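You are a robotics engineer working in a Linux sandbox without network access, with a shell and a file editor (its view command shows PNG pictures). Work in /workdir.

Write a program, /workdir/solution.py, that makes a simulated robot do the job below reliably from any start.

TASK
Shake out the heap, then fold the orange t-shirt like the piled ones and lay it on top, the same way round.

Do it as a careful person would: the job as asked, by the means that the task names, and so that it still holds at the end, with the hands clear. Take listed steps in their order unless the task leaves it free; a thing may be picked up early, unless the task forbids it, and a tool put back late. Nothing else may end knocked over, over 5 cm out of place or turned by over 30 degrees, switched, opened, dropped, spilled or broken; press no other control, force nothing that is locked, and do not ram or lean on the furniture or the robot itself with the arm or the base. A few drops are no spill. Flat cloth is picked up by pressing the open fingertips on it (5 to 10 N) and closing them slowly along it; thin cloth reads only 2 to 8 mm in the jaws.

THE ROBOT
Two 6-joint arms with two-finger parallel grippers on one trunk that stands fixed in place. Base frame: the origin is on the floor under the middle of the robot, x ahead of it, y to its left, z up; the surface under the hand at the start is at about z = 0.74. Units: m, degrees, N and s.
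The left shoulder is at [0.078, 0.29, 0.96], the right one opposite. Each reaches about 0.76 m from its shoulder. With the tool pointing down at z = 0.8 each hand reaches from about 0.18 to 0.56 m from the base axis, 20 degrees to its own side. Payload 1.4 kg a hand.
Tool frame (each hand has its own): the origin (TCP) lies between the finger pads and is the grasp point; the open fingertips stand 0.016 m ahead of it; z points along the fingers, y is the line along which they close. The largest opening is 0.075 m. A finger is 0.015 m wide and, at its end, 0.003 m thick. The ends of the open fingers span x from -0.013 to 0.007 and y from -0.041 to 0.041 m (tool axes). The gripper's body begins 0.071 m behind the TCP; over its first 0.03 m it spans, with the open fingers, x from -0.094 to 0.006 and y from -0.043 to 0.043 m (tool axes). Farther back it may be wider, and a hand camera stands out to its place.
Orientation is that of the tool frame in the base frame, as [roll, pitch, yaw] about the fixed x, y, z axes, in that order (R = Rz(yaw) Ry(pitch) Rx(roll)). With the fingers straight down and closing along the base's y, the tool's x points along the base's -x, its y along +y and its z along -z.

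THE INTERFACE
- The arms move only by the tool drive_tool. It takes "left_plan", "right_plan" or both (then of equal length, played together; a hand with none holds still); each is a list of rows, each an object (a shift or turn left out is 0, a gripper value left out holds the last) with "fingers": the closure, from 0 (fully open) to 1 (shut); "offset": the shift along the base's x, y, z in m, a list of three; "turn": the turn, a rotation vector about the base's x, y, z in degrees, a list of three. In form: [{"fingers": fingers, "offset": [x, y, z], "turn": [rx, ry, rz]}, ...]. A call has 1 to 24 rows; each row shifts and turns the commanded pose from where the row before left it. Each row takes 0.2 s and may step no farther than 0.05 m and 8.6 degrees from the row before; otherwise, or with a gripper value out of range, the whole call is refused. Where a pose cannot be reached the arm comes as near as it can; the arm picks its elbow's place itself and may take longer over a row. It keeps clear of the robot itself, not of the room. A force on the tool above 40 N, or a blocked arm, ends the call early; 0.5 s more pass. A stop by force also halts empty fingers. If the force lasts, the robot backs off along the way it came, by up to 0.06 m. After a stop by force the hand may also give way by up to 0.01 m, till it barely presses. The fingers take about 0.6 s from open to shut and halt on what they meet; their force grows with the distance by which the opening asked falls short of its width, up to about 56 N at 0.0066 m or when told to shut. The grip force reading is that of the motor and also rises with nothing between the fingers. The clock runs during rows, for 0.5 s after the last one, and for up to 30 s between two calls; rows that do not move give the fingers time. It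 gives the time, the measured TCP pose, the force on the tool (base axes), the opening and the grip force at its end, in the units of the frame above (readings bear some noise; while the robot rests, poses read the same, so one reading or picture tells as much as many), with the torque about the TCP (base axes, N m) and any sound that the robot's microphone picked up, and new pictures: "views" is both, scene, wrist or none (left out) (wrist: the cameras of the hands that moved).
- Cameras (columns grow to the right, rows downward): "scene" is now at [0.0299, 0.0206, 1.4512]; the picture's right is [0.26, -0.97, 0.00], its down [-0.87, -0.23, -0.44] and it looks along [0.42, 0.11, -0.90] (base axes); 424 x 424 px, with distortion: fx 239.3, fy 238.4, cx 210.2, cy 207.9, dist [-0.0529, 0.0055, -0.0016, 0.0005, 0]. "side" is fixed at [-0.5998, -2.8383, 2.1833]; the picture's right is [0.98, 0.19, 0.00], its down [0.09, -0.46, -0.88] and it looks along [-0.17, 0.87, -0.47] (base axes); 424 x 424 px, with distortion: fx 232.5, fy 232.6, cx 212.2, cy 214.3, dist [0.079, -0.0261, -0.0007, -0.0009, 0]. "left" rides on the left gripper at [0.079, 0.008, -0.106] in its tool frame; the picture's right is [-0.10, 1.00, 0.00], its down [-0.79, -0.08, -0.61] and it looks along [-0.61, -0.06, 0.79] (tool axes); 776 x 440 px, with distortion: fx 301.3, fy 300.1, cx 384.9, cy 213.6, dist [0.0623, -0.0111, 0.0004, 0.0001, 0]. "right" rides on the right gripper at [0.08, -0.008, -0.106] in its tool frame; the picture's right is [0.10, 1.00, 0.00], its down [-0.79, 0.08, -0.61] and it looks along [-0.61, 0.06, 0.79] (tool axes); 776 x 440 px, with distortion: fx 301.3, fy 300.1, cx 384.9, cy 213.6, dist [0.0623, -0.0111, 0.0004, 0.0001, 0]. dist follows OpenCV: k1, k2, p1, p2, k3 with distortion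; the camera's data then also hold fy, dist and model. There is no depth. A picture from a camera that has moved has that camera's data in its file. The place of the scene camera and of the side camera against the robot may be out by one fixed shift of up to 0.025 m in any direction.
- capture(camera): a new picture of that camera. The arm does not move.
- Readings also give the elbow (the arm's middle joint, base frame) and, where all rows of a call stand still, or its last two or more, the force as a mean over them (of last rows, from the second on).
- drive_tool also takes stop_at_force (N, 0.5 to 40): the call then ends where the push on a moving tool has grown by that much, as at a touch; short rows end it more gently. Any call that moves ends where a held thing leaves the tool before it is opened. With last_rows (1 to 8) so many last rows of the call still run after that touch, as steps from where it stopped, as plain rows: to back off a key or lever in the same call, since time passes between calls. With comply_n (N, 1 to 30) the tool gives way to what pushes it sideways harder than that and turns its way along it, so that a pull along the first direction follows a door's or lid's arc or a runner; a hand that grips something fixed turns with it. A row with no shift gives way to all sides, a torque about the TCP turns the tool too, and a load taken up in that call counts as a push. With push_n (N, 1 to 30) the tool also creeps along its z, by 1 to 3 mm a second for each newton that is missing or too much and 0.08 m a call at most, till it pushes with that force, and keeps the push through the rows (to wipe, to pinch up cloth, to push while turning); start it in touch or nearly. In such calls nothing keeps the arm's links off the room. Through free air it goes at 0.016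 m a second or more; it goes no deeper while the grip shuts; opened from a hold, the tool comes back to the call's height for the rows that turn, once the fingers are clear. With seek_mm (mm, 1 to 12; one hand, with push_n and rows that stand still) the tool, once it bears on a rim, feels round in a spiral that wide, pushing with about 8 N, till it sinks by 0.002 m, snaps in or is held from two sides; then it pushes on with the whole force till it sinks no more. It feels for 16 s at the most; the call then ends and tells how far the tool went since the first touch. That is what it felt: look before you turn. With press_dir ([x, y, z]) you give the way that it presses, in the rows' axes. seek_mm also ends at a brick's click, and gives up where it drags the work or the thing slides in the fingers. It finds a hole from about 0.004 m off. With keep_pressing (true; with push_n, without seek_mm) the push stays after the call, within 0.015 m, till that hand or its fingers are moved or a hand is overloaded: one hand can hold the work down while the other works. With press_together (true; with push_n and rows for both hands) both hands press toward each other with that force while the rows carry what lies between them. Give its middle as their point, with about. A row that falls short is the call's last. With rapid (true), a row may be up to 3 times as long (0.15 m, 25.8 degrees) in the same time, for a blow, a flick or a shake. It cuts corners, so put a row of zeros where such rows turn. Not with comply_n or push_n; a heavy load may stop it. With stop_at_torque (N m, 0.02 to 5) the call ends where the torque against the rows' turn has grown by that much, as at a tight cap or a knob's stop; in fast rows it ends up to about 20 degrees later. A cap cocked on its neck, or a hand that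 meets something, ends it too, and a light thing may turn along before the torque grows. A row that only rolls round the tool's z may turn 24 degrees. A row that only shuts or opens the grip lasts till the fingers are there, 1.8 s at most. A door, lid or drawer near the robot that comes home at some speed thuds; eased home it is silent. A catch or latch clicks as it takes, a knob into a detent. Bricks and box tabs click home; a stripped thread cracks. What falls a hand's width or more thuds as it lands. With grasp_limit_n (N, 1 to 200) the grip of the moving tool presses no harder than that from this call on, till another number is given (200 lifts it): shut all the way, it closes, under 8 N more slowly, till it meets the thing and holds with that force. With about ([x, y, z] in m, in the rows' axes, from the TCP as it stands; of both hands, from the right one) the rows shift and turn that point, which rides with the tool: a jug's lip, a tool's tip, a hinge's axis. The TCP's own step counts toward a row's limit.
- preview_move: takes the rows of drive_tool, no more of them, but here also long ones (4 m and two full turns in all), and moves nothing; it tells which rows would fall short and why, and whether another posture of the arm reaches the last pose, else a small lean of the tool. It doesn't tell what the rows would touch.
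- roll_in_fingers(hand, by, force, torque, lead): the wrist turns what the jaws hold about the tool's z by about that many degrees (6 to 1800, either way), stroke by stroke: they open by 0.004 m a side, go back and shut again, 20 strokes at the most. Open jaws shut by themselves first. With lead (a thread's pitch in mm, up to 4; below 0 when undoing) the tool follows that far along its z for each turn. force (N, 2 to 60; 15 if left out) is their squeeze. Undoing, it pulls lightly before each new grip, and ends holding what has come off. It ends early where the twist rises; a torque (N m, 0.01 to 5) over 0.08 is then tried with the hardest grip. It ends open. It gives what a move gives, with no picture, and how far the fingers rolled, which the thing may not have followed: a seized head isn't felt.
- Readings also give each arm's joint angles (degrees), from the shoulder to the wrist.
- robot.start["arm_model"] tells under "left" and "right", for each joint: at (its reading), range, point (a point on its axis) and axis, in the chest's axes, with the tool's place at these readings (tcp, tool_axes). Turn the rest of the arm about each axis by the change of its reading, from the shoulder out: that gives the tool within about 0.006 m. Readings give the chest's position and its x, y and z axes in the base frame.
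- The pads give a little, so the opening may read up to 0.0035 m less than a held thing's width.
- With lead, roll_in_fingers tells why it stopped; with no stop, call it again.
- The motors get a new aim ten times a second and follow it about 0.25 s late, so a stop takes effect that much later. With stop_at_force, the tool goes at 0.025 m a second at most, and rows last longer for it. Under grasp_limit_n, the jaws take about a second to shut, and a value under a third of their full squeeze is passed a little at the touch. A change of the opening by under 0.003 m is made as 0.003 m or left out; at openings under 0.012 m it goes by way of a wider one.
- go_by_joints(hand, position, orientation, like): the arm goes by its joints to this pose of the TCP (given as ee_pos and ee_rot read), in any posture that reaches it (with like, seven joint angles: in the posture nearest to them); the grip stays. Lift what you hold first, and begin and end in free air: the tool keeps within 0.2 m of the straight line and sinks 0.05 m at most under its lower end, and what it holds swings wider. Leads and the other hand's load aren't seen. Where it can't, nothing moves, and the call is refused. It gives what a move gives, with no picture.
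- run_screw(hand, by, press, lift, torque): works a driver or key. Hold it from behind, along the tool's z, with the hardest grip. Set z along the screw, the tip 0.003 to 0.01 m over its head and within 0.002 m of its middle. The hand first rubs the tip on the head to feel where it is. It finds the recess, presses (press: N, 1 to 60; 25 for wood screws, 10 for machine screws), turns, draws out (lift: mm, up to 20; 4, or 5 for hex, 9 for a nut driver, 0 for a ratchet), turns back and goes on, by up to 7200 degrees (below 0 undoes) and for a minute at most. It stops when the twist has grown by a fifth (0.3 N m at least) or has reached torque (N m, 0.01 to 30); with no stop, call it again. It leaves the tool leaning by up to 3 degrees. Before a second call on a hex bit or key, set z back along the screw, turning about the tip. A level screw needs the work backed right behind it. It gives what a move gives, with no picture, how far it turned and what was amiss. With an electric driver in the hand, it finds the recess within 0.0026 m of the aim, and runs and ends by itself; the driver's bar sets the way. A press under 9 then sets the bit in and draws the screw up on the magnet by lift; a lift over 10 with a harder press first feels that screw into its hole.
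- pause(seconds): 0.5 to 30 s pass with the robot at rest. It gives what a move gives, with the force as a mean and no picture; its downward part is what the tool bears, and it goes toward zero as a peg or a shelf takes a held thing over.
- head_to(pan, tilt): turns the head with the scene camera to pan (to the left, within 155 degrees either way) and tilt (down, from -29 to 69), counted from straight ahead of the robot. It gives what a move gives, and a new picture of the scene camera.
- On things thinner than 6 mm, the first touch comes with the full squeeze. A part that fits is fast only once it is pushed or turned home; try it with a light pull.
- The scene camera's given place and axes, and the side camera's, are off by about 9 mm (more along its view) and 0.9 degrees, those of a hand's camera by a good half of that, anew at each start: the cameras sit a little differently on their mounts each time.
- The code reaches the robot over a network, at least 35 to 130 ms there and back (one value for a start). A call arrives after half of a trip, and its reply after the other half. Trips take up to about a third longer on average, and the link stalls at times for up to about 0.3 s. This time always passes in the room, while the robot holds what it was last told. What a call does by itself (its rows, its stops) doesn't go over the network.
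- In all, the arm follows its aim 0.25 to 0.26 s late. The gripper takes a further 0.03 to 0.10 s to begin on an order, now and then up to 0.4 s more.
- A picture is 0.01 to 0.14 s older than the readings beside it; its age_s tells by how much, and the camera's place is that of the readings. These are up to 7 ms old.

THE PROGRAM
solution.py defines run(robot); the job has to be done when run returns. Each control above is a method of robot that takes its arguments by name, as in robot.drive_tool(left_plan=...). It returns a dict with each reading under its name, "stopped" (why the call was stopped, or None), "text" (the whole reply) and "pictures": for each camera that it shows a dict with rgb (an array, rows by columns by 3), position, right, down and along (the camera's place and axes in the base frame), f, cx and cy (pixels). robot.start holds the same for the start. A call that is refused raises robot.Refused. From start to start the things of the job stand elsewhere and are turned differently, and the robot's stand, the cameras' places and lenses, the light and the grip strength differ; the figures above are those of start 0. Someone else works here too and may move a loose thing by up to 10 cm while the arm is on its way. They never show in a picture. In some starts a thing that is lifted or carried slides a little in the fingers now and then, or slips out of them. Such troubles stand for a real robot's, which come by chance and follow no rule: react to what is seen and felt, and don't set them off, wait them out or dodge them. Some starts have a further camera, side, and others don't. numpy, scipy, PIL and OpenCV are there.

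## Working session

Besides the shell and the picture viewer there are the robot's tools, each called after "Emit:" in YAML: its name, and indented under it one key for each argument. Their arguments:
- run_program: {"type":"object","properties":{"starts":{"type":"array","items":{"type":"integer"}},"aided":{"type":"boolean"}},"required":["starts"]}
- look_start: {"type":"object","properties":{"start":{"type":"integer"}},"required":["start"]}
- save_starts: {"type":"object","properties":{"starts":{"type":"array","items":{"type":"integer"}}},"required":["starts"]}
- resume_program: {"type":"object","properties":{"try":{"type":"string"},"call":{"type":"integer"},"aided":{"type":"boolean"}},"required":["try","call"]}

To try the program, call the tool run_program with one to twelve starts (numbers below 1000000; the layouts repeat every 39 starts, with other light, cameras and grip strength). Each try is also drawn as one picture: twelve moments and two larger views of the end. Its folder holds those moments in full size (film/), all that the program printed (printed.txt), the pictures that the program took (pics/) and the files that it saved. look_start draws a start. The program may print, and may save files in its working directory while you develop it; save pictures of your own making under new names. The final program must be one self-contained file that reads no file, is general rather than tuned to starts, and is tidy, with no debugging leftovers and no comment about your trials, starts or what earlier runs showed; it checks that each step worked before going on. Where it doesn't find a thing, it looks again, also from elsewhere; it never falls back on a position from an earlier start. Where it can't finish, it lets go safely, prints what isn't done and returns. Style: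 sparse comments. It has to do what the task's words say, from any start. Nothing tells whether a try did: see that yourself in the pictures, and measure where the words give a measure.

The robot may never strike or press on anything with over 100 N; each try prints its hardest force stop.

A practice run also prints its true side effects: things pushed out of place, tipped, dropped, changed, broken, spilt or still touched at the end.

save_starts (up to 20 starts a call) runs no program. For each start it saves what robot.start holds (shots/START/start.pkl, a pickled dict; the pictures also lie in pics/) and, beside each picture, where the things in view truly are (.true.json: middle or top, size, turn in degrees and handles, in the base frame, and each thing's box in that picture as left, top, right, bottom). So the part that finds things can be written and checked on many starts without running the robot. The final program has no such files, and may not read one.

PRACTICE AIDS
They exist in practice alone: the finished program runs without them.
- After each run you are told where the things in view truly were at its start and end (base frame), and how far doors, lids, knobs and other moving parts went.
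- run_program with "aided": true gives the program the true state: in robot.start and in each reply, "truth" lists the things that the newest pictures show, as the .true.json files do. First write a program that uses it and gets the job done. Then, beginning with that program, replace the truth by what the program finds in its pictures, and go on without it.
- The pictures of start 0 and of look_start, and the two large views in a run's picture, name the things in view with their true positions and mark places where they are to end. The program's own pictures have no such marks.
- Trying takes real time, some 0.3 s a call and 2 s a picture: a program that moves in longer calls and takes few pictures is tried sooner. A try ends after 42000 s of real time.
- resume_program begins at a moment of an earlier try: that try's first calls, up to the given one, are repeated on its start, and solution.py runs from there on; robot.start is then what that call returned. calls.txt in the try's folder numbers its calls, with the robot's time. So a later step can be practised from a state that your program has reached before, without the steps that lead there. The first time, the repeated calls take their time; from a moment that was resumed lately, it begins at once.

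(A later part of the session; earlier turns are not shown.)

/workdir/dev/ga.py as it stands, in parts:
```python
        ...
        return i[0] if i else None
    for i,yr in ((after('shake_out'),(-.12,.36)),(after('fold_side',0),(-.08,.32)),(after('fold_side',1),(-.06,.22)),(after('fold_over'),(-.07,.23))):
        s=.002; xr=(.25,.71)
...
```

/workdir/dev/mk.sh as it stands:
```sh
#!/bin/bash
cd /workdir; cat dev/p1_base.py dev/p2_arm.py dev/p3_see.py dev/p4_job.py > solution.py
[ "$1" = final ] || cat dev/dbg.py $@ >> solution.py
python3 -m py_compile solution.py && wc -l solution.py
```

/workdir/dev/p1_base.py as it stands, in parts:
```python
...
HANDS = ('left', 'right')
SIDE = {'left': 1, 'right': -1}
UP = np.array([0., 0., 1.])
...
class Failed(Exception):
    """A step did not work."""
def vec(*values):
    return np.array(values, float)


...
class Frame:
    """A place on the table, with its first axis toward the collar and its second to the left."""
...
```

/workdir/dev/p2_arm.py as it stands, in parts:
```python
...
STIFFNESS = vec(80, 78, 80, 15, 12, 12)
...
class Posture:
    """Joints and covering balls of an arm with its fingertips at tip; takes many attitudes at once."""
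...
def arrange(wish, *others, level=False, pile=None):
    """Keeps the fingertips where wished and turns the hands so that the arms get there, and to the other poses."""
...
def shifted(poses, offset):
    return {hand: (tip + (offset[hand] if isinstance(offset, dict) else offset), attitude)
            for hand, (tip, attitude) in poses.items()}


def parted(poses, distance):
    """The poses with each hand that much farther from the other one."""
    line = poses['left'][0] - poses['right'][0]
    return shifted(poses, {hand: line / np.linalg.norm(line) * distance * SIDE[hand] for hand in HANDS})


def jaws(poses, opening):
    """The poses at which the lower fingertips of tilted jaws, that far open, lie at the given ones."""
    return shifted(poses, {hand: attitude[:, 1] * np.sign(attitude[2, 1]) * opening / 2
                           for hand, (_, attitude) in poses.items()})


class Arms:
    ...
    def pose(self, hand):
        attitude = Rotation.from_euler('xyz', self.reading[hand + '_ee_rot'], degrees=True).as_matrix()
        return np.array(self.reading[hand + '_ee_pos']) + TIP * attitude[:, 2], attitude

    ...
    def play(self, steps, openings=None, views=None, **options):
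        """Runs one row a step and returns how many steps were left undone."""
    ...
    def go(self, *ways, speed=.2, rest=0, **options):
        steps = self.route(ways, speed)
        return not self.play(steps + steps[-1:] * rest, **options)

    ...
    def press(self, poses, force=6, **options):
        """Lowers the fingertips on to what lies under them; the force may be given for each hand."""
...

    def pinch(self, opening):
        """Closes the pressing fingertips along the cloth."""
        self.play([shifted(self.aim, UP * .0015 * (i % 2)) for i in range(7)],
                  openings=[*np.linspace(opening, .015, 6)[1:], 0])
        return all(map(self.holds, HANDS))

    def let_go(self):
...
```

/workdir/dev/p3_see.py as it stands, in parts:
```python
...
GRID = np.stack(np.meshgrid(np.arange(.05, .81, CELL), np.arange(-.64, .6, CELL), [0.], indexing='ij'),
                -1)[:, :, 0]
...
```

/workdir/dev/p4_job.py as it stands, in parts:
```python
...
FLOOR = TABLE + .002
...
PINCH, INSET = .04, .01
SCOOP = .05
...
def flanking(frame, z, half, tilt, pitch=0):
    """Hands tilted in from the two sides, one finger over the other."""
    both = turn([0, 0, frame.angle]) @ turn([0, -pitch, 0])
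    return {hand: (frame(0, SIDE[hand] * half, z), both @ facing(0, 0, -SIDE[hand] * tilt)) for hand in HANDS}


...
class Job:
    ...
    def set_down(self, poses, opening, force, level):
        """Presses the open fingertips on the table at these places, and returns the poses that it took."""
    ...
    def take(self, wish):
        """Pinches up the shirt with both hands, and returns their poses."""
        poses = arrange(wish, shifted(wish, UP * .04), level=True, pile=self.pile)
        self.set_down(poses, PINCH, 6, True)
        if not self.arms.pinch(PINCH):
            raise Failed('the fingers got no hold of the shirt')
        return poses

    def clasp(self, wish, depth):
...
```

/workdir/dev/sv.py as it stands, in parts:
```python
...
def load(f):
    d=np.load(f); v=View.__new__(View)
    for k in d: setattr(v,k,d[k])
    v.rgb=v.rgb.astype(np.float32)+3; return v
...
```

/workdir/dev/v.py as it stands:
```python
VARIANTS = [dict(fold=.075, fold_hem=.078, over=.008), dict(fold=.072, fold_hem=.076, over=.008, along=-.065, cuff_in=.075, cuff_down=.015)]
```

```bash
cd /workdir && cat runs/04[0-3]_start*/log.txt | grep -E ">pinch " | grep -oE "g0\.[0-9]+" | cut -c2-6 | sort | uniq -c | tr '\n' ' '; echo; cat runs/04[0-3]_start*/log.txt | grep -E ">pinch " | grep -oE "g0\.00[01][0-9]" | sort | uniq -c | tr '\n' ' '; python3 - <<'E'
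p='dev/p2_arm.py'; s=open(p).read()
s=s.replace('''    def pinch(self, opening):
        """Closes the pressing fingertips along the cloth."""
        self.play([shifted(self.aim, UP * .0015 * (i % 2)) for i in range(7)],
                  openings=[*np.linspace(opening, .015, 6)[1:], 0])
        return all(map(self.holds, HANDS))
''','''    def pinch(self, hands, opening):
        """Closes the pressing fingertips along the cloth, and returns the hands that got too little of it."""
        poses = {hand: self.aim[hand] for hand in hands}
        self.play([shifted(poses, UP * .0015 * (i % 2)) for i in range(7)],
                  openings=[*np.linspace(opening, .015, 6)[1:], 0])
        return [hand for hand in hands if self.reading[hand + '_finger_gap'] < .001]
''')
open(p,'w').write(s)
p='dev/p4_job.py'; s=open(p).read()
s=s.replace('''        poses = arrange(wish, shifted(wish, UP * .04), level=True, pile=self.pile)
        self.set_down(poses, PINCH, 6, True)
        if not self.arms.pinch(PINCH):
            raise Failed('the fingers got no hold of the shirt')
        return poses
''','''        arms, middle = self.arms, GRID[self.shirt.mask].mean(0)
        held = arrange(wish, shifted(wish, UP * .04), level=True, pile=self.pile)
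        poses = self.set_down(held, PINCH, 6, True)
        for tries_left in (2, 1, 0):
            poses = {hand: poses[hand] for hand in arms.pinch(poses, PINCH)}
            if not poses:
                return held
            if not tries_left:
                raise Failed('the fingers got no hold of the shirt')
            arms.play([{hand: arms.pose(hand) for hand in poses}] * 2, openings=[PINCH])
            arms.go(shifted({hand: arms.aim[hand] for hand in poses}, UP * .025))
            inward = {hand: (middle - tip) * vec(1, 1, 0) for hand, (tip, _) in poses.items()}
            poses = shifted(poses, {hand: way / np.linalg.norm(way) * .009 for hand, way in inward.items()})
            arms.go(shifted(poses, UP * .02))
            arms.press(poses)
''')
open(p,'w').write(s)
E
python3 dev/dry.py 1; dev/mk.sh dev/v.py; sed -i "s/after('shake_out'),(-.12,.36)/after('fold_sleeves') or after('shake_out'),(-.12,.36)/" dev/ga.py
```

```text
      5 0.000      16 0.001     130 0.002      35 0.003      32 0.004       2 0.005 
      3 g0.0000       2 g0.0006       1 g0.0013       2 g0.0015       2 g0.0016       2 g0.0017       2 g0.0018       7 g0.0019 1 t 164 {}
1109 solution.py
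```

Emit:
run_program:
  starts: [1,2,5,7,9,10,40,41,44,46,47,49]
  aided: true

```text
start 1: the program ran to its end; ended at 241 s after 97 calls; force stops 0; side effects: none; picture: runs/044_start1/film.png
truly, at the start (base frame, m): orange baby t-shirt middle [0.498, 0.038, 0.742], its own corners (two of the hem, then the upper outer ends) [[0.31, 0.165, 0.742], [0.321, -0.104, 0.744], [0.594, -0.167, 0.743], [0.576, 0.251, 0.743]], the middle of its top edge [0.658, 0.045, 0.742], 100% lying open; folded teal t-shirt middle [0.431, -0.394, 0.794], turned -63.0 degrees; folded blue t-shirt middle [0.433, -0.39, 0.774], turned -63.0 degrees; folded cream t-shirt middle [0.432, -0.393, 0.754], turned -64.0 degrees; clothes tray middle [0.432, -0.393, 0.746], turned -63.0 degrees
truly, at the end (base frame, m): orange baby t-shirt middle [0.43, -0.368, 0.821], its own corners (two of the hem, then the upper outer ends) [[0.448, -0.334, 0.811], [0.51, -0.303, 0.782], [0.493, -0.404, 0.808], [0.4, -0.356, 0.843]], the middle of its top edge [0.473, -0.35, 0.822], 27% lying open; folded teal t-shirt middle [0.431, -0.394, 0.794], turned -63.0 degrees; folded blue t-shirt middle [0.433, -0.39, 0.774], turned -63.0 degrees; folded cream t-shirt middle [0.432, -0.393, 0.754], turned -64.0 degrees; clothes tray middle [0.432, -0.393, 0.746], turned -63.0 degrees
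!! 72 finish>fold_over>clasp>scoop ["stopped in row 5 (right hand): the force on the tool changed by as much as was asked; the commanded pose now lies on the row's line, as far along as the tool 
END c [11. 24.] top 0.856 neck [57. 20.]

start 2: the program ran to its end; ended at 208 s after 84 calls; force stops 0; side effects: baby tee is still touched; picture: runs/044_start2/film.png
truly, at the start (base frame, m): orange baby t-shirt middle [0.505, 0.198, 0.742], its own corners (two of the hem, then the upper outer ends) [[0.307, 0.31, 0.742], [0.341, 0.043, 0.744], [0.617, 0.002, 0.743], [0.566, 0.417, 0.743]], the middle of its top edge [0.664, 0.218, 0.742], 100% lying open; folded teal t-shirt middle [0.42, -0.262, 0.794], turned -70.0 degrees; folded blue t-shirt middle [0.422, -0.254, 0.774], turned -70.0 degrees; folded cream t-shirt middle [0.421, -0.258, 0.754], turned -71.0 degrees; clothes tray middle [0.42, -0.261, 0.746], turned -71.0 degrees
truly, at the end (base frame, m): orange baby t-shirt middle [0.554, 0.116, 0.751], its own corners (two of the hem, then the upper outer ends) [[0.615, 0.15, 0.752], [0.603, 0.052, 0.754], [0.564, -0.01, 0.741], [0.596, 0.182, 0.746]], the middle of its top edge [0.639, 0.108, 0.742], 39% lying open; folded blue t-shirt middle [0.422, -0.254, 0.774], turned -70.0 degrees; clothes tray middle [0.42, -0.261, 0.746], turned -71.0 degrees; folded teal t-shirt middle [0.42, -0.262, 0.794], turned -70.0 degrees; folded cream t-shirt middle [0.421, -0.258, 0.754], turned -71.0 degrees; birch play board middle [0.595, 0.12, 0.374], turned 90.0 degrees
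FAILED the fingers got no hold of the folded shirt

start 5: the program ran to its end; ended at 263 s after 103 calls; force stops 0; side effects: none; picture: runs/044_start5/film.png
truly, at the start (base frame, m): orange baby t-shirt middle [0.421, 0.04, 0.742], its own corners (two of the hem, then the upper outer ends) [[0.236, 0.171, 0.742], [0.241, -0.098, 0.744], [0.512, -0.167, 0.743], [0.504, 0.251, 0.743]], the middle of its top edge [0.581, 0.043, 0.742], 100% lying open; folded teal t-shirt middle [0.394, -0.364, 0.794], turned -112.0 degrees; folded blue t-shirt middle [0.396, -0.371, 0.774], turned -112.0 degrees; folded cream t-shirt middle [0.392, -0.372, 0.754], turned -113.0 degrees; clothes tray middle [0.395, -0.363, 0.746], turned -112.0 degrees
truly, at the end (base frame, m): orange baby t-shirt middle [0.393, -0.364, 0.819], its own corners (two of the hem, then the upper outer ends) [[0.454, -0.344, 0.816], [0.424, -0.467, 0.8], [0.391, -0.348, 0.809], [0.397, -0.339, 0.817]], the middle of its top edge [0.47, -0.385, 0.809], 28% lying open; folded teal t-shirt middle [0.394, -0.363, 0.794], turned -112.0 degrees; folded blue t-shirt middle [0.396, -0.371, 0.774], turned -111.0 degrees; folded cream t-shirt middle [0.393, -0.372, 0.754], turned -113.0 degrees; clothes tray middle [0.395, -0.363, 0.746], turned -112.0 degrees
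END c [-1. -1.] top 0.845 neck [79.  8.]

start 7: the program ran to its end; ended at 260 s after 102 calls; force stops 0; side effects: none; picture: runs/044_start7/film.png
truly, at the start (base frame, m): orange baby t-shirt middle [0.445, 0.087, 0.742], its own corners (two of the hem, then the upper outer ends) [[0.227, 0.146, 0.742], [0.325, -0.104, 0.744], [0.603, -0.075, 0.743], [0.45, 0.314, 0.743]], the middle of its top edge [0.595, 0.147, 0.742], 100% lying open; folded teal t-shirt middle [0.385, -0.342, 0.794], turned -74.0 degrees; folded blue t-shirt middle [0.389, -0.335, 0.774], turned -74.0 degrees; folded cream t-shirt middle [0.387, -0.338, 0.754], turned -75.0 degrees; clothes tray middle [0.386, -0.341, 0.746], turned -74.0 degrees
truly, at the end (base frame, m): orange baby t-shirt middle [0.404, -0.341, 0.811], its own corners (two of the hem, then the upper outer ends) [[0.472, -0.26, 0.747], [0.467, -0.448, 0.75], [0.419, -0.443, 0.825], [0.383, -0.264, 0.809]], the middle of its top edge [0.451, -0.333, 0.813], 35% lying open; folded teal t-shirt middle [0.385, -0.342, 0.794], turned -74.0 degrees; folded blue t-shirt middle [0.389, -0.335, 0.774], turned -74.0 degrees; folded cream t-shirt middle [0.387, -0.338, 0.754], turned -75.0 degrees; clothes tray middle [0.386, -0.341, 0.746], turned -74.0 degrees
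END c [19. -4.] top 0.85 neck [ 66. -10.]

start 9: the program ran to its end; ended at 196 s after 78 calls; force stops 0; side effects: none; picture: runs/044_start9/film.png
truly, at the start (base frame, m): orange baby t-shirt middle [0.414, 0.087, 0.742], its own corners (two of the hem, then the upper outer ends) [[0.194, 0.138, 0.742], [0.301, -0.109, 0.744], [0.578, -0.07, 0.743], [0.412, 0.313, 0.743]], the middle of its top edge [0.562, 0.151, 0.742], 100% lying open; folded teal t-shirt middle [0.389, -0.307, 0.794], turned -104.0 degrees; folded blue t-shirt middle [0.391, -0.315, 0.774], turned -103.0 degrees; folded cream t-shirt middle [0.388, -0.317, 0.754], turned -105.0 degrees; clothes tray middle [0.39, -0.306, 0.746], turned -104.0 degrees
truly, at the end (base frame, m): orange baby t-shirt middle [0.426, 0.074, 0.749], its own corners (two of the hem, then the upper outer ends) [[0.596, 0.106, 0.751], [0.593, -0.004, 0.753], [0.341, 0.072, 0.75], [0.405, 0.084, 0.763]], the middle of its top edge [0.264, 0.079, 0.742], 55% lying open; folded blue t-shirt middle [0.391, -0.315, 0.774], turned -103.0 degrees; clothes tray middle [0.39, -0.306, 0.746], turned -104.0 degrees; folded cream t-shirt middle [0.388, -0.317, 0.754], turned -105.0 degrees; folded teal t-shirt middle [0.389, -0.307, 0.794], turned -104.0 degrees; cake tray middle [0.495, -0.325, 0.576], turned -90.0 degrees; small cog tray middle [0.495, 0.32, 0.476], turned 90.0 degrees; birch play board middle [0.495, 0.02, 0.374], turned 90.0 degrees
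!! 78 finish>fold_over>clasp>set_down>set_down>press ["stopped in row 10 (right hand): the force on the tool changed by as much as was asked; the commanded pose now lies on the row's line, as far along as the tool
FAILED the hands could not get down to the shirt

start 10: the program ran to its end; ended at 277 s after 109 calls; force stops 0; side effects: none; picture: runs/044_start10/film.png
truly, at the start (base frame, m): orange baby t-shirt middle [0.402, 0.195, 0.742], its own corners (two of the hem, then the upper outer ends) [[0.199, 0.295, 0.742], [0.248, 0.03, 0.744], [0.526, 0.005, 0.743], [0.451, 0.416, 0.743]], the middle of its top edge [0.561, 0.224, 0.742], 100% lying open; folded teal t-shirt middle [0.368, -0.249, 0.794], turned -89.0 degrees; folded blue t-shirt middle [0.373, -0.247, 0.774], turned -89.0 degrees; folded cream t-shirt middle [0.369, -0.251, 0.754], turned -90.0 degrees; clothes tray middle [0.369, -0.248, 0.746], turned -89.0 degrees
truly, at the end (base frame, m): orange baby t-shirt middle [0.363, -0.249, 0.82], its own corners (two of the hem, then the upper outer ends) [[0.412, -0.213, 0.813], [0.439, -0.35, 0.784], [0.381, -0.249, 0.818], [0.353, -0.196, 0.83]], the middle of its top edge [0.436, -0.237, 0.806], 31% lying open; folded teal t-shirt middle [0.366, -0.253, 0.794], turned -89.0 degrees; folded blue t-shirt middle [0.371, -0.251, 0.774], turned -88.0 degrees; folded cream t-shirt middle [0.367, -0.255, 0.754], turned -89.0 degrees; clothes tray middle [0.367, -0.253, 0.746], turned -89.0 degrees
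!! 84 finish>fold_over>clasp>scoop ["stopped in row 7 (right hand): the force on the tool changed by as much as was asked; the commanded pose now lies on the row's line, as far along as the tool 
END c [-3.  4.] top 0.852 neck [70. 15.]

start 40: the program ran to its end; ended at 205 s after 82 calls; force stops 0; side effects: baby tee is still touched; picture: runs/044_start40/film.png
truly, at the start (base frame, m): orange baby t-shirt middle [0.498, 0.038, 0.742], its own corners (two of the hem, then the upper outer ends) [[0.31, 0.165, 0.742], [0.321, -0.104, 0.744], [0.594, -0.167, 0.743], [0.576, 0.251, 0.743]], the middle of its top edge [0.658, 0.045, 0.742], 100% lying open; folded teal t-shirt middle [0.431, -0.394, 0.794], turned -63.0 degrees; folded blue t-shirt middle [0.433, -0.39, 0.774], turned -63.0 degrees; folded cream t-shirt middle [0.432, -0.393, 0.754], turned -64.0 degrees; clothes tray middle [0.432, -0.393, 0.746], turned -63.0 degrees
truly, at the end (base frame, m): orange baby t-shirt middle [0.546, 0.123, 0.752], its own corners (two of the hem, then the upper outer ends) [[0.623, 0.148, 0.759], [0.608, 0.041, 0.75], [0.53, 0.071, 0.745], [0.568, 0.185, 0.748]], the middle of its top edge [0.622, 0.096, 0.745], 35% lying open; birch play board middle [0.595, -0.03, 0.374], turned 90.0 degrees; folded blue t-shirt middle [0.433, -0.39, 0.774], turned -63.0 degrees; clothes tray middle [0.432, -0.393, 0.746], turned -63.0 degrees; folded teal t-shirt middle [0.431, -0.394, 0.794], turned -63.0 degrees; folded cream t-shirt middle [0.432, -0.393, 0.754], turned -64.0 degrees
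!! 67 finish>fold_over>clasp>scoop ["stopped in row 6 (left hand): the force on the tool changed by as much as was asked; the commanded pose now lies on the row's line, as far along as the tool g
FAILED the fingers got no hold of the folded shirt

start 41: the program ran to its end; ended at 45 s after 22 calls; force stops 0; side effects: baby tee is still touched; picture: runs/044_start41/film.png
truly, at the start (base frame, m): orange baby t-shirt middle [0.505, 0.198, 0.742], its own corners (two of the hem, then the upper outer ends) [[0.307, 0.31, 0.742], [0.341, 0.043, 0.744], [0.617, 0.002, 0.743], [0.566, 0.417, 0.743]], the middle of its top edge [0.664, 0.218, 0.742], 100% lying open; folded teal t-shirt middle [0.42, -0.262, 0.794], turned -70.0 degrees; folded blue t-shirt middle [0.422, -0.254, 0.774], turned -70.0 degrees; folded cream t-shirt middle [0.421, -0.258, 0.754], turned -71.0 degrees; clothes tray middle [0.42, -0.261, 0.746], turned -71.0 degrees
truly, at the end (base frame, m): orange baby t-shirt middle [0.459, 0.199, 0.742], its own corners (two of the hem, then the upper outer ends) [[0.262, 0.285, 0.742], [0.353, 0.046, 0.741], [0.587, 0.014, 0.743], [0.497, 0.422, 0.743]], the middle of its top edge [0.613, 0.234, 0.742], 100% lying open; folded blue t-shirt middle [0.422, -0.254, 0.774], turned -70.0 degrees; clothes tray middle [0.42, -0.261, 0.746], turned -71.0 degrees; folded cream t-shirt middle [0.421, -0.258, 0.754], turned -71.0 degrees; folded teal t-shirt middle [0.42, -0.262, 0.794], turned -70.0 degrees
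FAILED the fingers got no hold of the shirt

start 44: the program ran to its end; ended at 258 s after 103 calls; force stops 0; side effects: none; picture: runs/044_start44/film.png
truly, at the start (base frame, m): orange baby t-shirt middle [0.421, 0.04, 0.742], its own corners (two of the hem, then the upper outer ends) [[0.236, 0.171, 0.742], [0.241, -0.098, 0.744], [0.512, -0.167, 0.743], [0.504, 0.251, 0.743]], the middle of its top edge [0.581, 0.043, 0.742], 100% lying open; folded teal t-shirt middle [0.394, -0.364, 0.794], turned -112.0 degrees; folded blue t-shirt middle [0.396, -0.371, 0.774], turned -112.0 degrees; folded cream t-shirt middle [0.392, -0.372, 0.754], turned -113.0 degrees; clothes tray middle [0.395, -0.363, 0.746], turned -112.0 degrees
truly, at the end (base frame, m): orange baby t-shirt middle [0.399, -0.332, 0.809], its own corners (two of the hem, then the upper outer ends) [[0.407, -0.233, 0.753], [0.434, -0.26, 0.791], [0.308, -0.462, 0.759], [0.431, -0.271, 0.801]], the middle of its top edge [0.429, -0.404, 0.806], 31% lying open; folded teal t-shirt middle [0.394, -0.364, 0.794], turned -112.0 degrees; folded blue t-shirt middle [0.396, -0.371, 0.774], turned -112.0 degrees; folded cream t-shirt middle [0.392, -0.372, 0.754], turned -113.0 degrees; clothes tray middle [0.395, -0.363, 0.746], turned -112.0 degrees
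!! 67 fold_side>let_go ["right hand out of reach, approached as far as the arm can: row 5 (row 5: the arm would meet the robot's body; short by 0.015 m and 6.0 degrees)"]
END c [-7. 32.] top 0.854 neck [ 47. -24.]

start 46: the program ran to its end; ended at 258 s after 102 calls; force stops 0; side effects: none; picture: runs/044_start46/film.png
truly, at the start (base frame, m): orange baby t-shirt middle [0.445, 0.087, 0.742], its own corners (two of the hem, then the upper outer ends) [[0.227, 0.146, 0.742], [0.325, -0.104, 0.744], [0.603, -0.075, 0.743], [0.45, 0.314, 0.743]], the middle of its top edge [0.595, 0.147, 0.742], 100% lying open; folded teal t-shirt middle [0.385, -0.342, 0.794], turned -74.0 degrees; folded blue t-shirt middle [0.389, -0.335, 0.774], turned -74.0 degrees; folded cream t-shirt middle [0.387, -0.338, 0.754], turned -75.0 degrees; clothes tray middle [0.386, -0.341, 0.746], turned -74.0 degrees
truly, at the end (base frame, m): orange baby t-shirt middle [0.407, -0.304, 0.803], its own corners (two of the hem, then the upper outer ends) [[0.455, -0.284, 0.816], [0.481, -0.23, 0.75], [0.449, -0.46, 0.741], [0.406, -0.233, 0.774]], the middle of its top edge [0.476, -0.351, 0.816], 33% lying open; folded teal t-shirt middle [0.385, -0.342, 0.794], turned -74.0 degrees; folded blue t-shirt middle [0.389, -0.335, 0.774], turned -74.0 degrees; folded cream t-shirt middle [0.387, -0.339, 0.754], turned -75.0 degrees; clothes tray middle [0.386, -0.341, 0.746], turned -74.0 degrees
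END c [32. 30.] top 0.837 neck [ 85. -34.]

start 47: the program ran to its end; ended at 233 s after 92 calls; force stops 0; side effects: none; picture: runs/044_start47/film.png
truly, at the start (base frame, m): orange baby t-shirt middle [0.479, 0.204, 0.742], its own corners (two of the hem, then the upper outer ends) [[0.283, 0.315, 0.742], [0.315, 0.048, 0.744], [0.592, 0.007, 0.743], [0.541, 0.422, 0.743]], the middle of its top edge [0.639, 0.223, 0.742], 100% lying open; folded teal t-shirt middle [0.404, -0.201, 0.794], turned -96.0 degrees; folded blue t-shirt middle [0.407, -0.205, 0.774], turned -96.0 degrees; folded cream t-shirt middle [0.404, -0.208, 0.754], turned -97.0 degrees; clothes tray middle [0.405, -0.201, 0.746], turned -96.0 degrees
truly, at the end (base frame, m): orange baby t-shirt middle [0.415, -0.187, 0.813], its own corners (two of the hem, then the upper outer ends) [[0.429, -0.085, 0.757], [0.5, -0.26, 0.75], [0.44, -0.235, 0.809], [0.41, -0.079, 0.756]], the middle of its top edge [0.464, -0.147, 0.812], 32% lying open

start 49: the program ran to its end; ended at 222 s after 91 calls; force stops 0; side effects: baby tee is still touched; picture: runs/044_start49/film.png
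truly, at the start (base frame, m): orange baby t-shirt middle [0.402, 0.195, 0.742], its own corners (two of the hem, then the upper outer ends) [[0.199, 0.295, 0.742], [0.248, 0.03, 0.744], [0.526, 0.005, 0.743], [0.451, 0.416, 0.743]], the middle of its top edge [0.561, 0.224, 0.742], 100% lying open; folded teal t-shirt middle [0.368, -0.249, 0.794], turned -89.0 degrees; folded blue t-shirt middle [0.373, -0.247, 0.774], turned -89.0 degrees; folded cream t-shirt middle [0.369, -0.251, 0.754], turned -90.0 degrees; clothes tray middle [0.369, -0.248, 0.746], turned -89.0 degrees
truly, at the end (base frame, m): orange baby t-shirt middle [0.549, 0.096, 0.753], its own corners (two of the hem, then the upper outer ends) [[0.593, 0.111, 0.748], [0.629, 0.003, 0.758], [0.549, 0.077, 0.758], [0.567, 0.206, 0.757]], the middle of its top edge [0.635, 0.081, 0.745], 38% lying open; folded blue t-shirt middle [0.373, -0.247, 0.774], turned -89.0 degrees; clothes tray middle [0.369, -0.248, 0.746], turned -89.0 degrees; folded cream t-shirt middle [0.369, -0.251, 0.754], turned -90.0 degrees; folded teal t-shirt middle [0.368, -0.249, 0.794], turned -89.0 degrees; birch play board middle [0.495, 0.12, 0.374], turned 90.0 degrees
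!! 76 finish>fold_over>clasp>scoop ["stopped in row 5 (right hand): the force on the tool changed by as much as was asked; the commanded pose now lies on the row's line, as far along as the tool 
FAILED the fingers got no hold of the folded shirt
```

```bash
cd /workdir; python3 dev/ga.py runs/044_start{1,2,5,7,10,44}; grep -v " T c" runs/044_start41/log.txt | tail -n 24 | cut -c1-170 | sed 's/set_down>set_down/sd/; s/finish>//; s/shake_out>//'
```

```text
005 take>sd>travel t=14/12 | l [0.32  0.318 0.851] e[ 0 -1 -1] F[3 1 0] g0.0750 | r [0.354 0.023 0.858] e[1 0 6] F[2 2 1] g0.0750
006 take>sd t=15/13 | l [0.326 0.295 0.777] e[3 0 5] F[0 2 2] g0.0400 | r [0.351 0.044 0.774] e[ 1 -4  2] F[-2 -5  0] g0.0400
007 take>sd>press t=18/41 | l [0.325 0.294 0.743] e[ 9 -3  8] F[2 0 7] g0.0399 | r [0.353 0.05  0.745] e[12  9 21] F[2 3 7] g0.0399
       stand left off [  3. -14.  -1.] rot(tool) [-1.1 -0.   4.7] slope 1.1 agree 1.00 at [0.327 0.28 ] cpu 0.1
       stand right off [ 1. -3. -2.] rot(tool) [ 0.7 -0.  -1. ] slope -1.0 agree 1.00 at [0.354 0.047] cpu 0.1
008 take>sd t=20/57 | l [0.318 0.308 0.759] e[-1 -1 -2] F[ 3  0 -2] g0.0400 | r [0.348 0.043 0.754] e[ 0 -6 -8] F[-1 -2 -3] g0.0400
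009 take>sd>press t=23/91 | l [0.322 0.309 0.743] e[10 -2  7] F[3 0 6] g0.0400 | r [0.35  0.051 0.746] e[11  8 21] F[2 3 7] g0.0400
       stand left off [  7. -12.  -0.] rot(tool) [ 0.4 -0.9  4.6] slope -1.6 agree 1.00 at [0.329 0.297] cpu 0.1
       stand right off [ 3.  2. -3.] rot(tool) [ 0.   0.9 -0.4] slope 1.0 agree 1.00 at [0.353 0.053] cpu 0.1
010 take>sd t=24/106 | l [0.312 0.305 0.759] e[-1 -1 -2] F[-1  1  0] g0.0400 | r [0.346 0.042 0.756] e[ 0 -4 -7] F[ 5  6 -2] g0.0400
011 take>sd>press t=27/132 | l [0.315 0.306 0.743] e[ 9 -3  7] F[ 1 -1  6] g0.0400 | r [0.346 0.047 0.745] e[10  8 19] F[2 2 8] g0.0400
       stand left off [12. -7. -1.] rot(tool) [-0.3 -1.1  5.2] slope 0.6 agree 1.00 at [0.327 0.299] cpu 0.1
       stand right off [ 6.  7. -3.] rot(tool) [ 0.1  0.8 -0.1] slope 0.0 agree 1.00 at [0.352 0.054] cpu 0.1
012 take>pinch         t=30/161 | l [0.316 0.305 0.742] e[10 -5  6] F[ 1 -1  4] g0.0000 | r [0.349 0.05  0.745] e[13 11 19] F[2 1 6] g0.0042
013 take               t=31/172 | l [0.31  0.302 0.744] e[-6 -3  2] F[0 1 2] g0.0399
014 take               t=32/181 | l [0.313 0.302 0.764] e[-4 -2 -3] F[ 1  1 -2] g0.0400
015 take               t=32/189 | l [0.321 0.301 0.765] e[ 1 -1  3] F[-2  1  2] g0.0400
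016 take>press         t=35/218 | l [0.322 0.301 0.743] e[ 9 -3  8] F[ 1 -1  6] g0.0400
017 take>pinch         t=38/251 | l [0.325 0.301 0.742] e[11 -4  7] F[2 0 4] g0.0000
018 take               t=39/266 | l [0.318 0.298 0.744] e[-7 -3  2] F[-2  0  2] g0.0399
019 take               t=40/276 | l [0.321 0.299 0.765] e[-4 -2 -2] F[ 0  0 -2] g0.0400
020 take               t=40/284 | l [0.329 0.297 0.764] e[ 1 -1  2] F[-3  0  2] g0.0400
021 take>press         t=43/311 | l [0.33  0.297 0.743] e[ 9 -3  8] F[2 0 6] g0.0400
022 take>pinch         t=45/337 | l [0.332 0.296 0.742] e[11 -4  7] F[1 0 5] g0.0000
```

View /workdir/m.png

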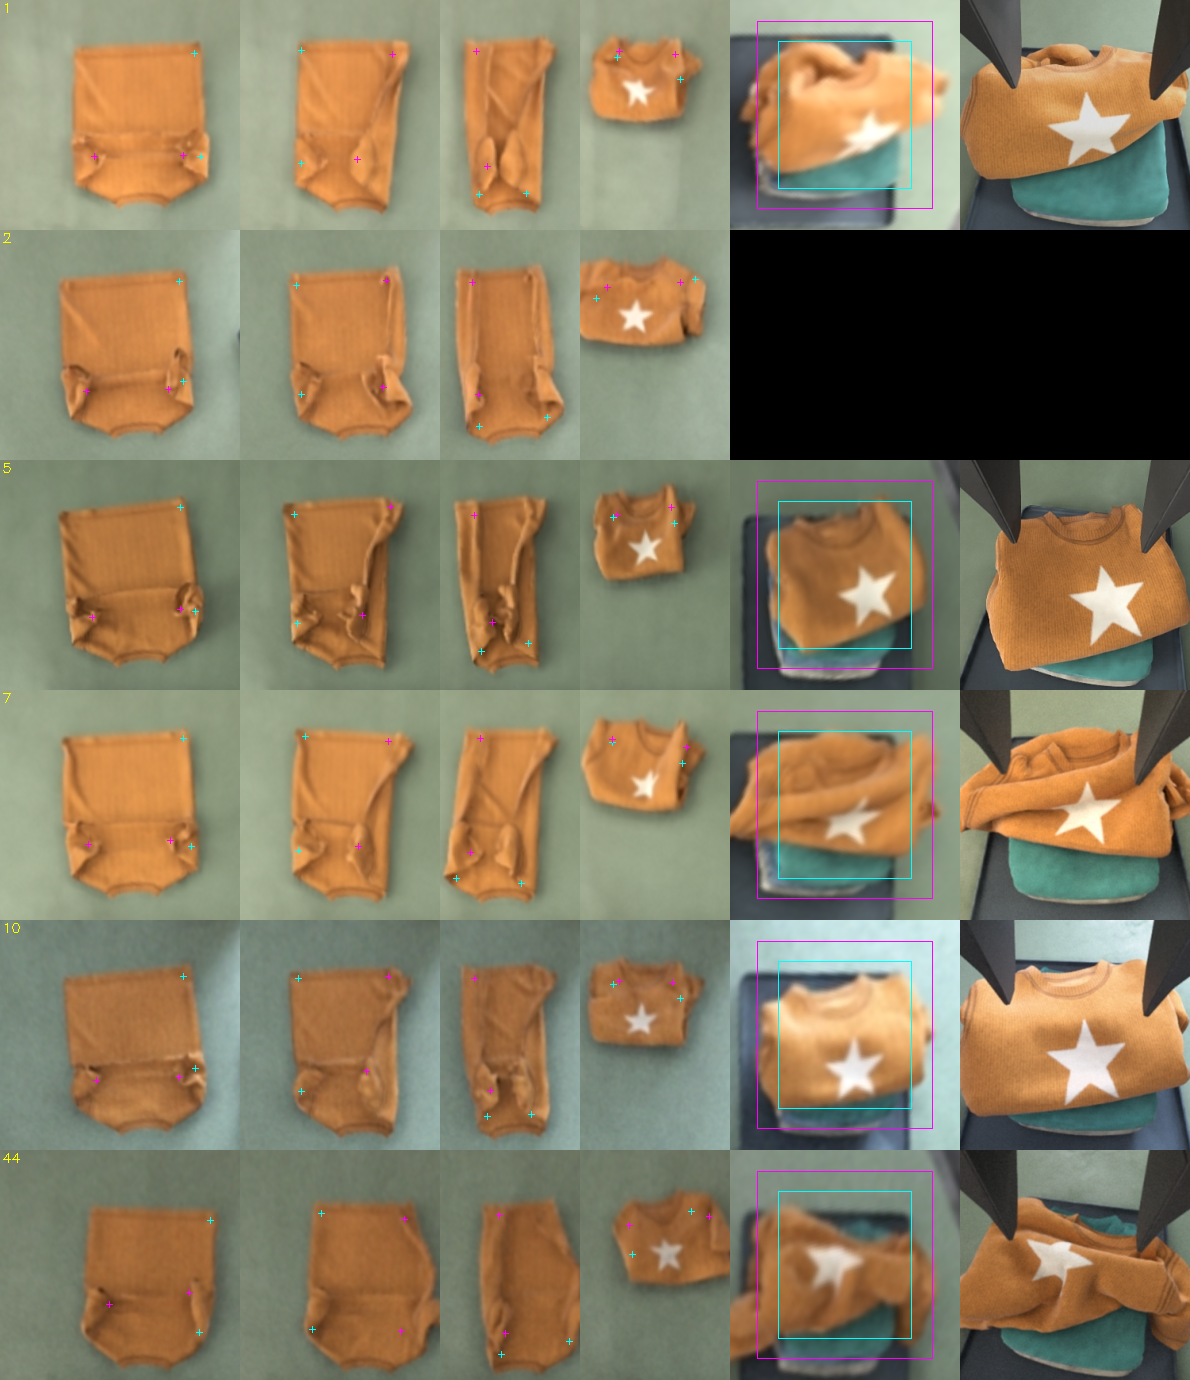

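```bash
cd /workdir && cp dev/p4_job.py dev/p4_044.py && cp dev/p4_043.py dev/p4_job.py && cat > /tmp/a.py <<'E'
exec(''.join(open(f'/workdir/dev/{n}.py').read() for n in('p1_base','p2_arm','p3_see','p4_job')))
import json
np.set_printoptions(precision=2,suppress=True,linewidth=200)
for x,y in ((.62,.06),(.62,.14),(.46,.06),(.46,.14)):
  for tilt in (54,60,66):
    wish=flanking(Frame(x,y,5),FLOOR,.087,tilt)
    f=arrange(jaws(shifted(parted(wish,-.032),UP*.005),.02),jaws(wish,SCOOP),jaws(shifted(wish,UP*.03),SCOOP))
    o=[]
    for h in HANDS:
        tip=wish[h][0]+UP*.02; a=Posture(h,tip,f[h][1]); hi=np.array(a.hinges); lev=np.cross(hi,wish[h][0]-np.array(a.pivots)); C=lev.T@(lev/STIFFNESS[:,None]); K=np.linalg.inv(C)
        F=K@vec(0,-SIDE[h],0); o+=[h,f[h][1][:,2],'lock mu %.2f'%(np.hypot(*F[:2])/-F[2])]
    print(x,y,tilt,*o)
P_=[]
for n in range(20):
    T=json.load(open(f'/workdir/shots/{n}/pics/000_scene.true.json'))['things']; p=[t for t in T if 'teal' in t['name']][0]; P_.append('%d:(%.2f %.2f %d)'%(n,*p['centre'][:2],p['yaw']+90))
print(*P_)
E
python3 /tmp/a.py
```

```text
0.62 0.06 54 left [ 0.29 -0.76 -0.59] lock mu 2.67 right [ 0.41  0.73 -0.55] lock mu 2.27
0.62 0.06 60 left [ 0.33 -0.81 -0.48] lock mu 3.00 right [ 0.41  0.78 -0.47] lock mu 2.51
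0.62 0.06 66 left [ 0.32 -0.86 -0.41] lock mu 3.63 right [ 0.33  0.86 -0.39] lock mu 3.08
0.62 0.14 54 left [ 0.33 -0.76 -0.57] lock mu 2.89 right [ 0.49  0.78 -0.4 ] lock mu 2.42
0.62 0.14 60 left [ 0.33 -0.81 -0.48] lock mu 3.30 right [ 0.49  0.75 -0.45] lock mu 2.31
0.62 0.14 66 left [ 0.33 -0.86 -0.39] lock mu 3.97 right [ 0.49  0.79 -0.37] lock mu 2.53
0.46 0.06 54 left [ 0.07 -0.81 -0.59] lock mu 2.17 right [-0.07  0.81 -0.59] lock mu 2.32
0.46 0.06 60 left [ 0.08 -0.86 -0.5 ] lock mu 2.48 right [-0.08  0.86 -0.5 ] lock mu 2.66
0.46 0.06 66 left [ 0.08 -0.91 -0.41] lock mu 2.90 right [-0.08  0.91 -0.41] lock mu 3.17
0.46 0.14 54 left [ 0.07 -0.81 -0.59] lock mu 2.27 right [-0.07  0.81 -0.59] lock mu 2.34
0.46 0.14 60 left [ 0.08 -0.86 -0.5 ] lock mu 2.54 right [-0.08  0.86 -0.5 ] lock mu 2.68
0.46 0.14 66 left [ 0.08 -0.91 -0.41] lock mu 2.89 right [-0.08  0.91 -0.41] lock mu 3.20
0:(0.43 -0.40 -6) 1:(0.43 -0.39 27) 2:(0.42 -0.26 20) 3:(0.33 -0.29 -3) 4:(0.42 -0.26 13) 5:(0.39 -0.36 -22) 6:(0.34 -0.26 0) 7:(0.39 -0.34 16) 8:(0.40 -0.20 -6) 9:(0.39 -0.31 -14) 10:(0.37 -0.25 1) 11:(0.49 -0.38 9) 12:(0.37 -0.18 -10) 13:(0.32 -0.30 27) 14:(0.37 -0.41 26) 15:(0.38 -0.28 -21) 16:(0.36 -0.21 -15) 17:(0.32 -0.38 18) 18:(0.40 -0.28 9) 19:(0.41 -0.33 -12)
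```

```bash
cd /workdir; ls dev; wc -l dev/p*.py; cat dev/p1_base.py
```

```text
cl.py
col.py
dbg.py
dry.py
dry2.py
e1.py
e10.py
e11.py
e12.py
e13.py
e2.py
e3.py
e4.py
e5.py
e6.py
e7.py
e8.py
e9.py
ev.py
fitc.py
fitc2.py
fitk.py
fo.py
ga.py
gp.py
gq.py
kin.py
lib0.py
lib1.py
lib2.py
ly.py
mk.sh
mont.py
mp.py
p1_base.py
p2_035.py
p2_040.py
p2_042.py
p2_arm.py
p2_old.py
p3_035.py
p3_040.py
p3_old.py
p3_see.py
p4_023.py
p4_035.py
p4_038.py
p4_040.py
p4_042.py
p4_043.py
p4_044.py
p4_hang.py
p4_job.py
p4_old.py
pk.sh
probe.py
ps.py
reach.py
reach2.py
reach3.py
sc.py
seq.py
sm.py
st.py
sv.py
t1.py
tops.py
tpl.py
v.py
vis.py
wfit.py
wp.py
x.py
x_037.py
x_wide.py
    71 dev/p1_base.py
   261 dev/p2_035.py
   265 dev/p2_040.py
   265 dev/p2_042.py
   275 dev/p2_arm.py
   228 dev/p2_old.py
   247 dev/p3_035.py
   286 dev/p3_040.py
   220 dev/p3_old.py
   309 dev/p3_see.py
   168 dev/p4_023.py
   204 dev/p4_035.py
   258 dev/p4_038.py
   253 dev/p4_040.py
   322 dev/p4_042.py
   363 dev/p4_043.py
   349 dev/p4_044.py
   205 dev/p4_hang.py
   363 dev/p4_job.py
   192 dev/p4_old.py
    18 dev/probe.py
    15 dev/ps.py
  5137 total
"""Shakes out the orange t-shirt, folds it like the piled ones and lays it on their pile."""
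import copy

import cv2
import numpy as np
from scipy.ndimage import binary_fill_holes, distance_transform_edt
from scipy.optimize import least_squares
from scipy.spatial.distance import cdist
from scipy.spatial.transform import Rotation

HANDS = ('left', 'right')
SIDE = {'left': 1, 'right': -1}
UP = np.array([0., 0., 1.])
TABLE = 0.74
PILE_TOP = 0.804
TIP = 0.016


class Failed(Exception):
    """A step did not work."""


def vec(*values):
    return np.array(values, float)


def dot(a, b):
    return (a * b).sum(-1, keepdims=True)


def unit(degrees):
    return vec(np.cos(np.radians(degrees)), np.sin(np.radians(degrees)), 0)


def turn(degrees):
    return Rotation.from_rotvec(np.array(degrees, float), degrees=True).as_matrix()


def turn_between(start, end):
    return Rotation.from_matrix(end @ start.T).as_rotvec(degrees=True)


def facing(heading, lean=0, tilt=0):
    """Fingers down, closing across the heading; lean swings them ahead, tilt to the left."""
    return turn([0, 0, heading]) @ turn([tilt, 0, 0]) @ turn([0, -lean, 0]) @ np.diag([-1., 1, -1])


class Frame:
    """A place on the table, with its first axis toward the collar and its second to the left."""

    def __init__(self, x, y, angle):
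        self.x, self.y, self.angle = x, y, angle
        self.axes = np.array([unit(angle), unit(angle + 90), UP])

    def __call__(self, along, across, z=0.):
        return self.world(vec(along, across, z))

    def world(self, points):
        return vec(self.x, self.y, 0) + points @ self.axes

    def local(self, points):
        return (points - vec(self.x, self.y, 0)) @ self.axes.T

    def moved(self, along=0., across=0., angle=0.):
        return Frame(*self(along, across)[:2], self.angle + angle)

    def toward(self, other, share):
        return Frame(*(a + (b - a) * share for a, b in
                       ((self.x, other.x), (self.y, other.y), (self.angle, other.angle))))
```

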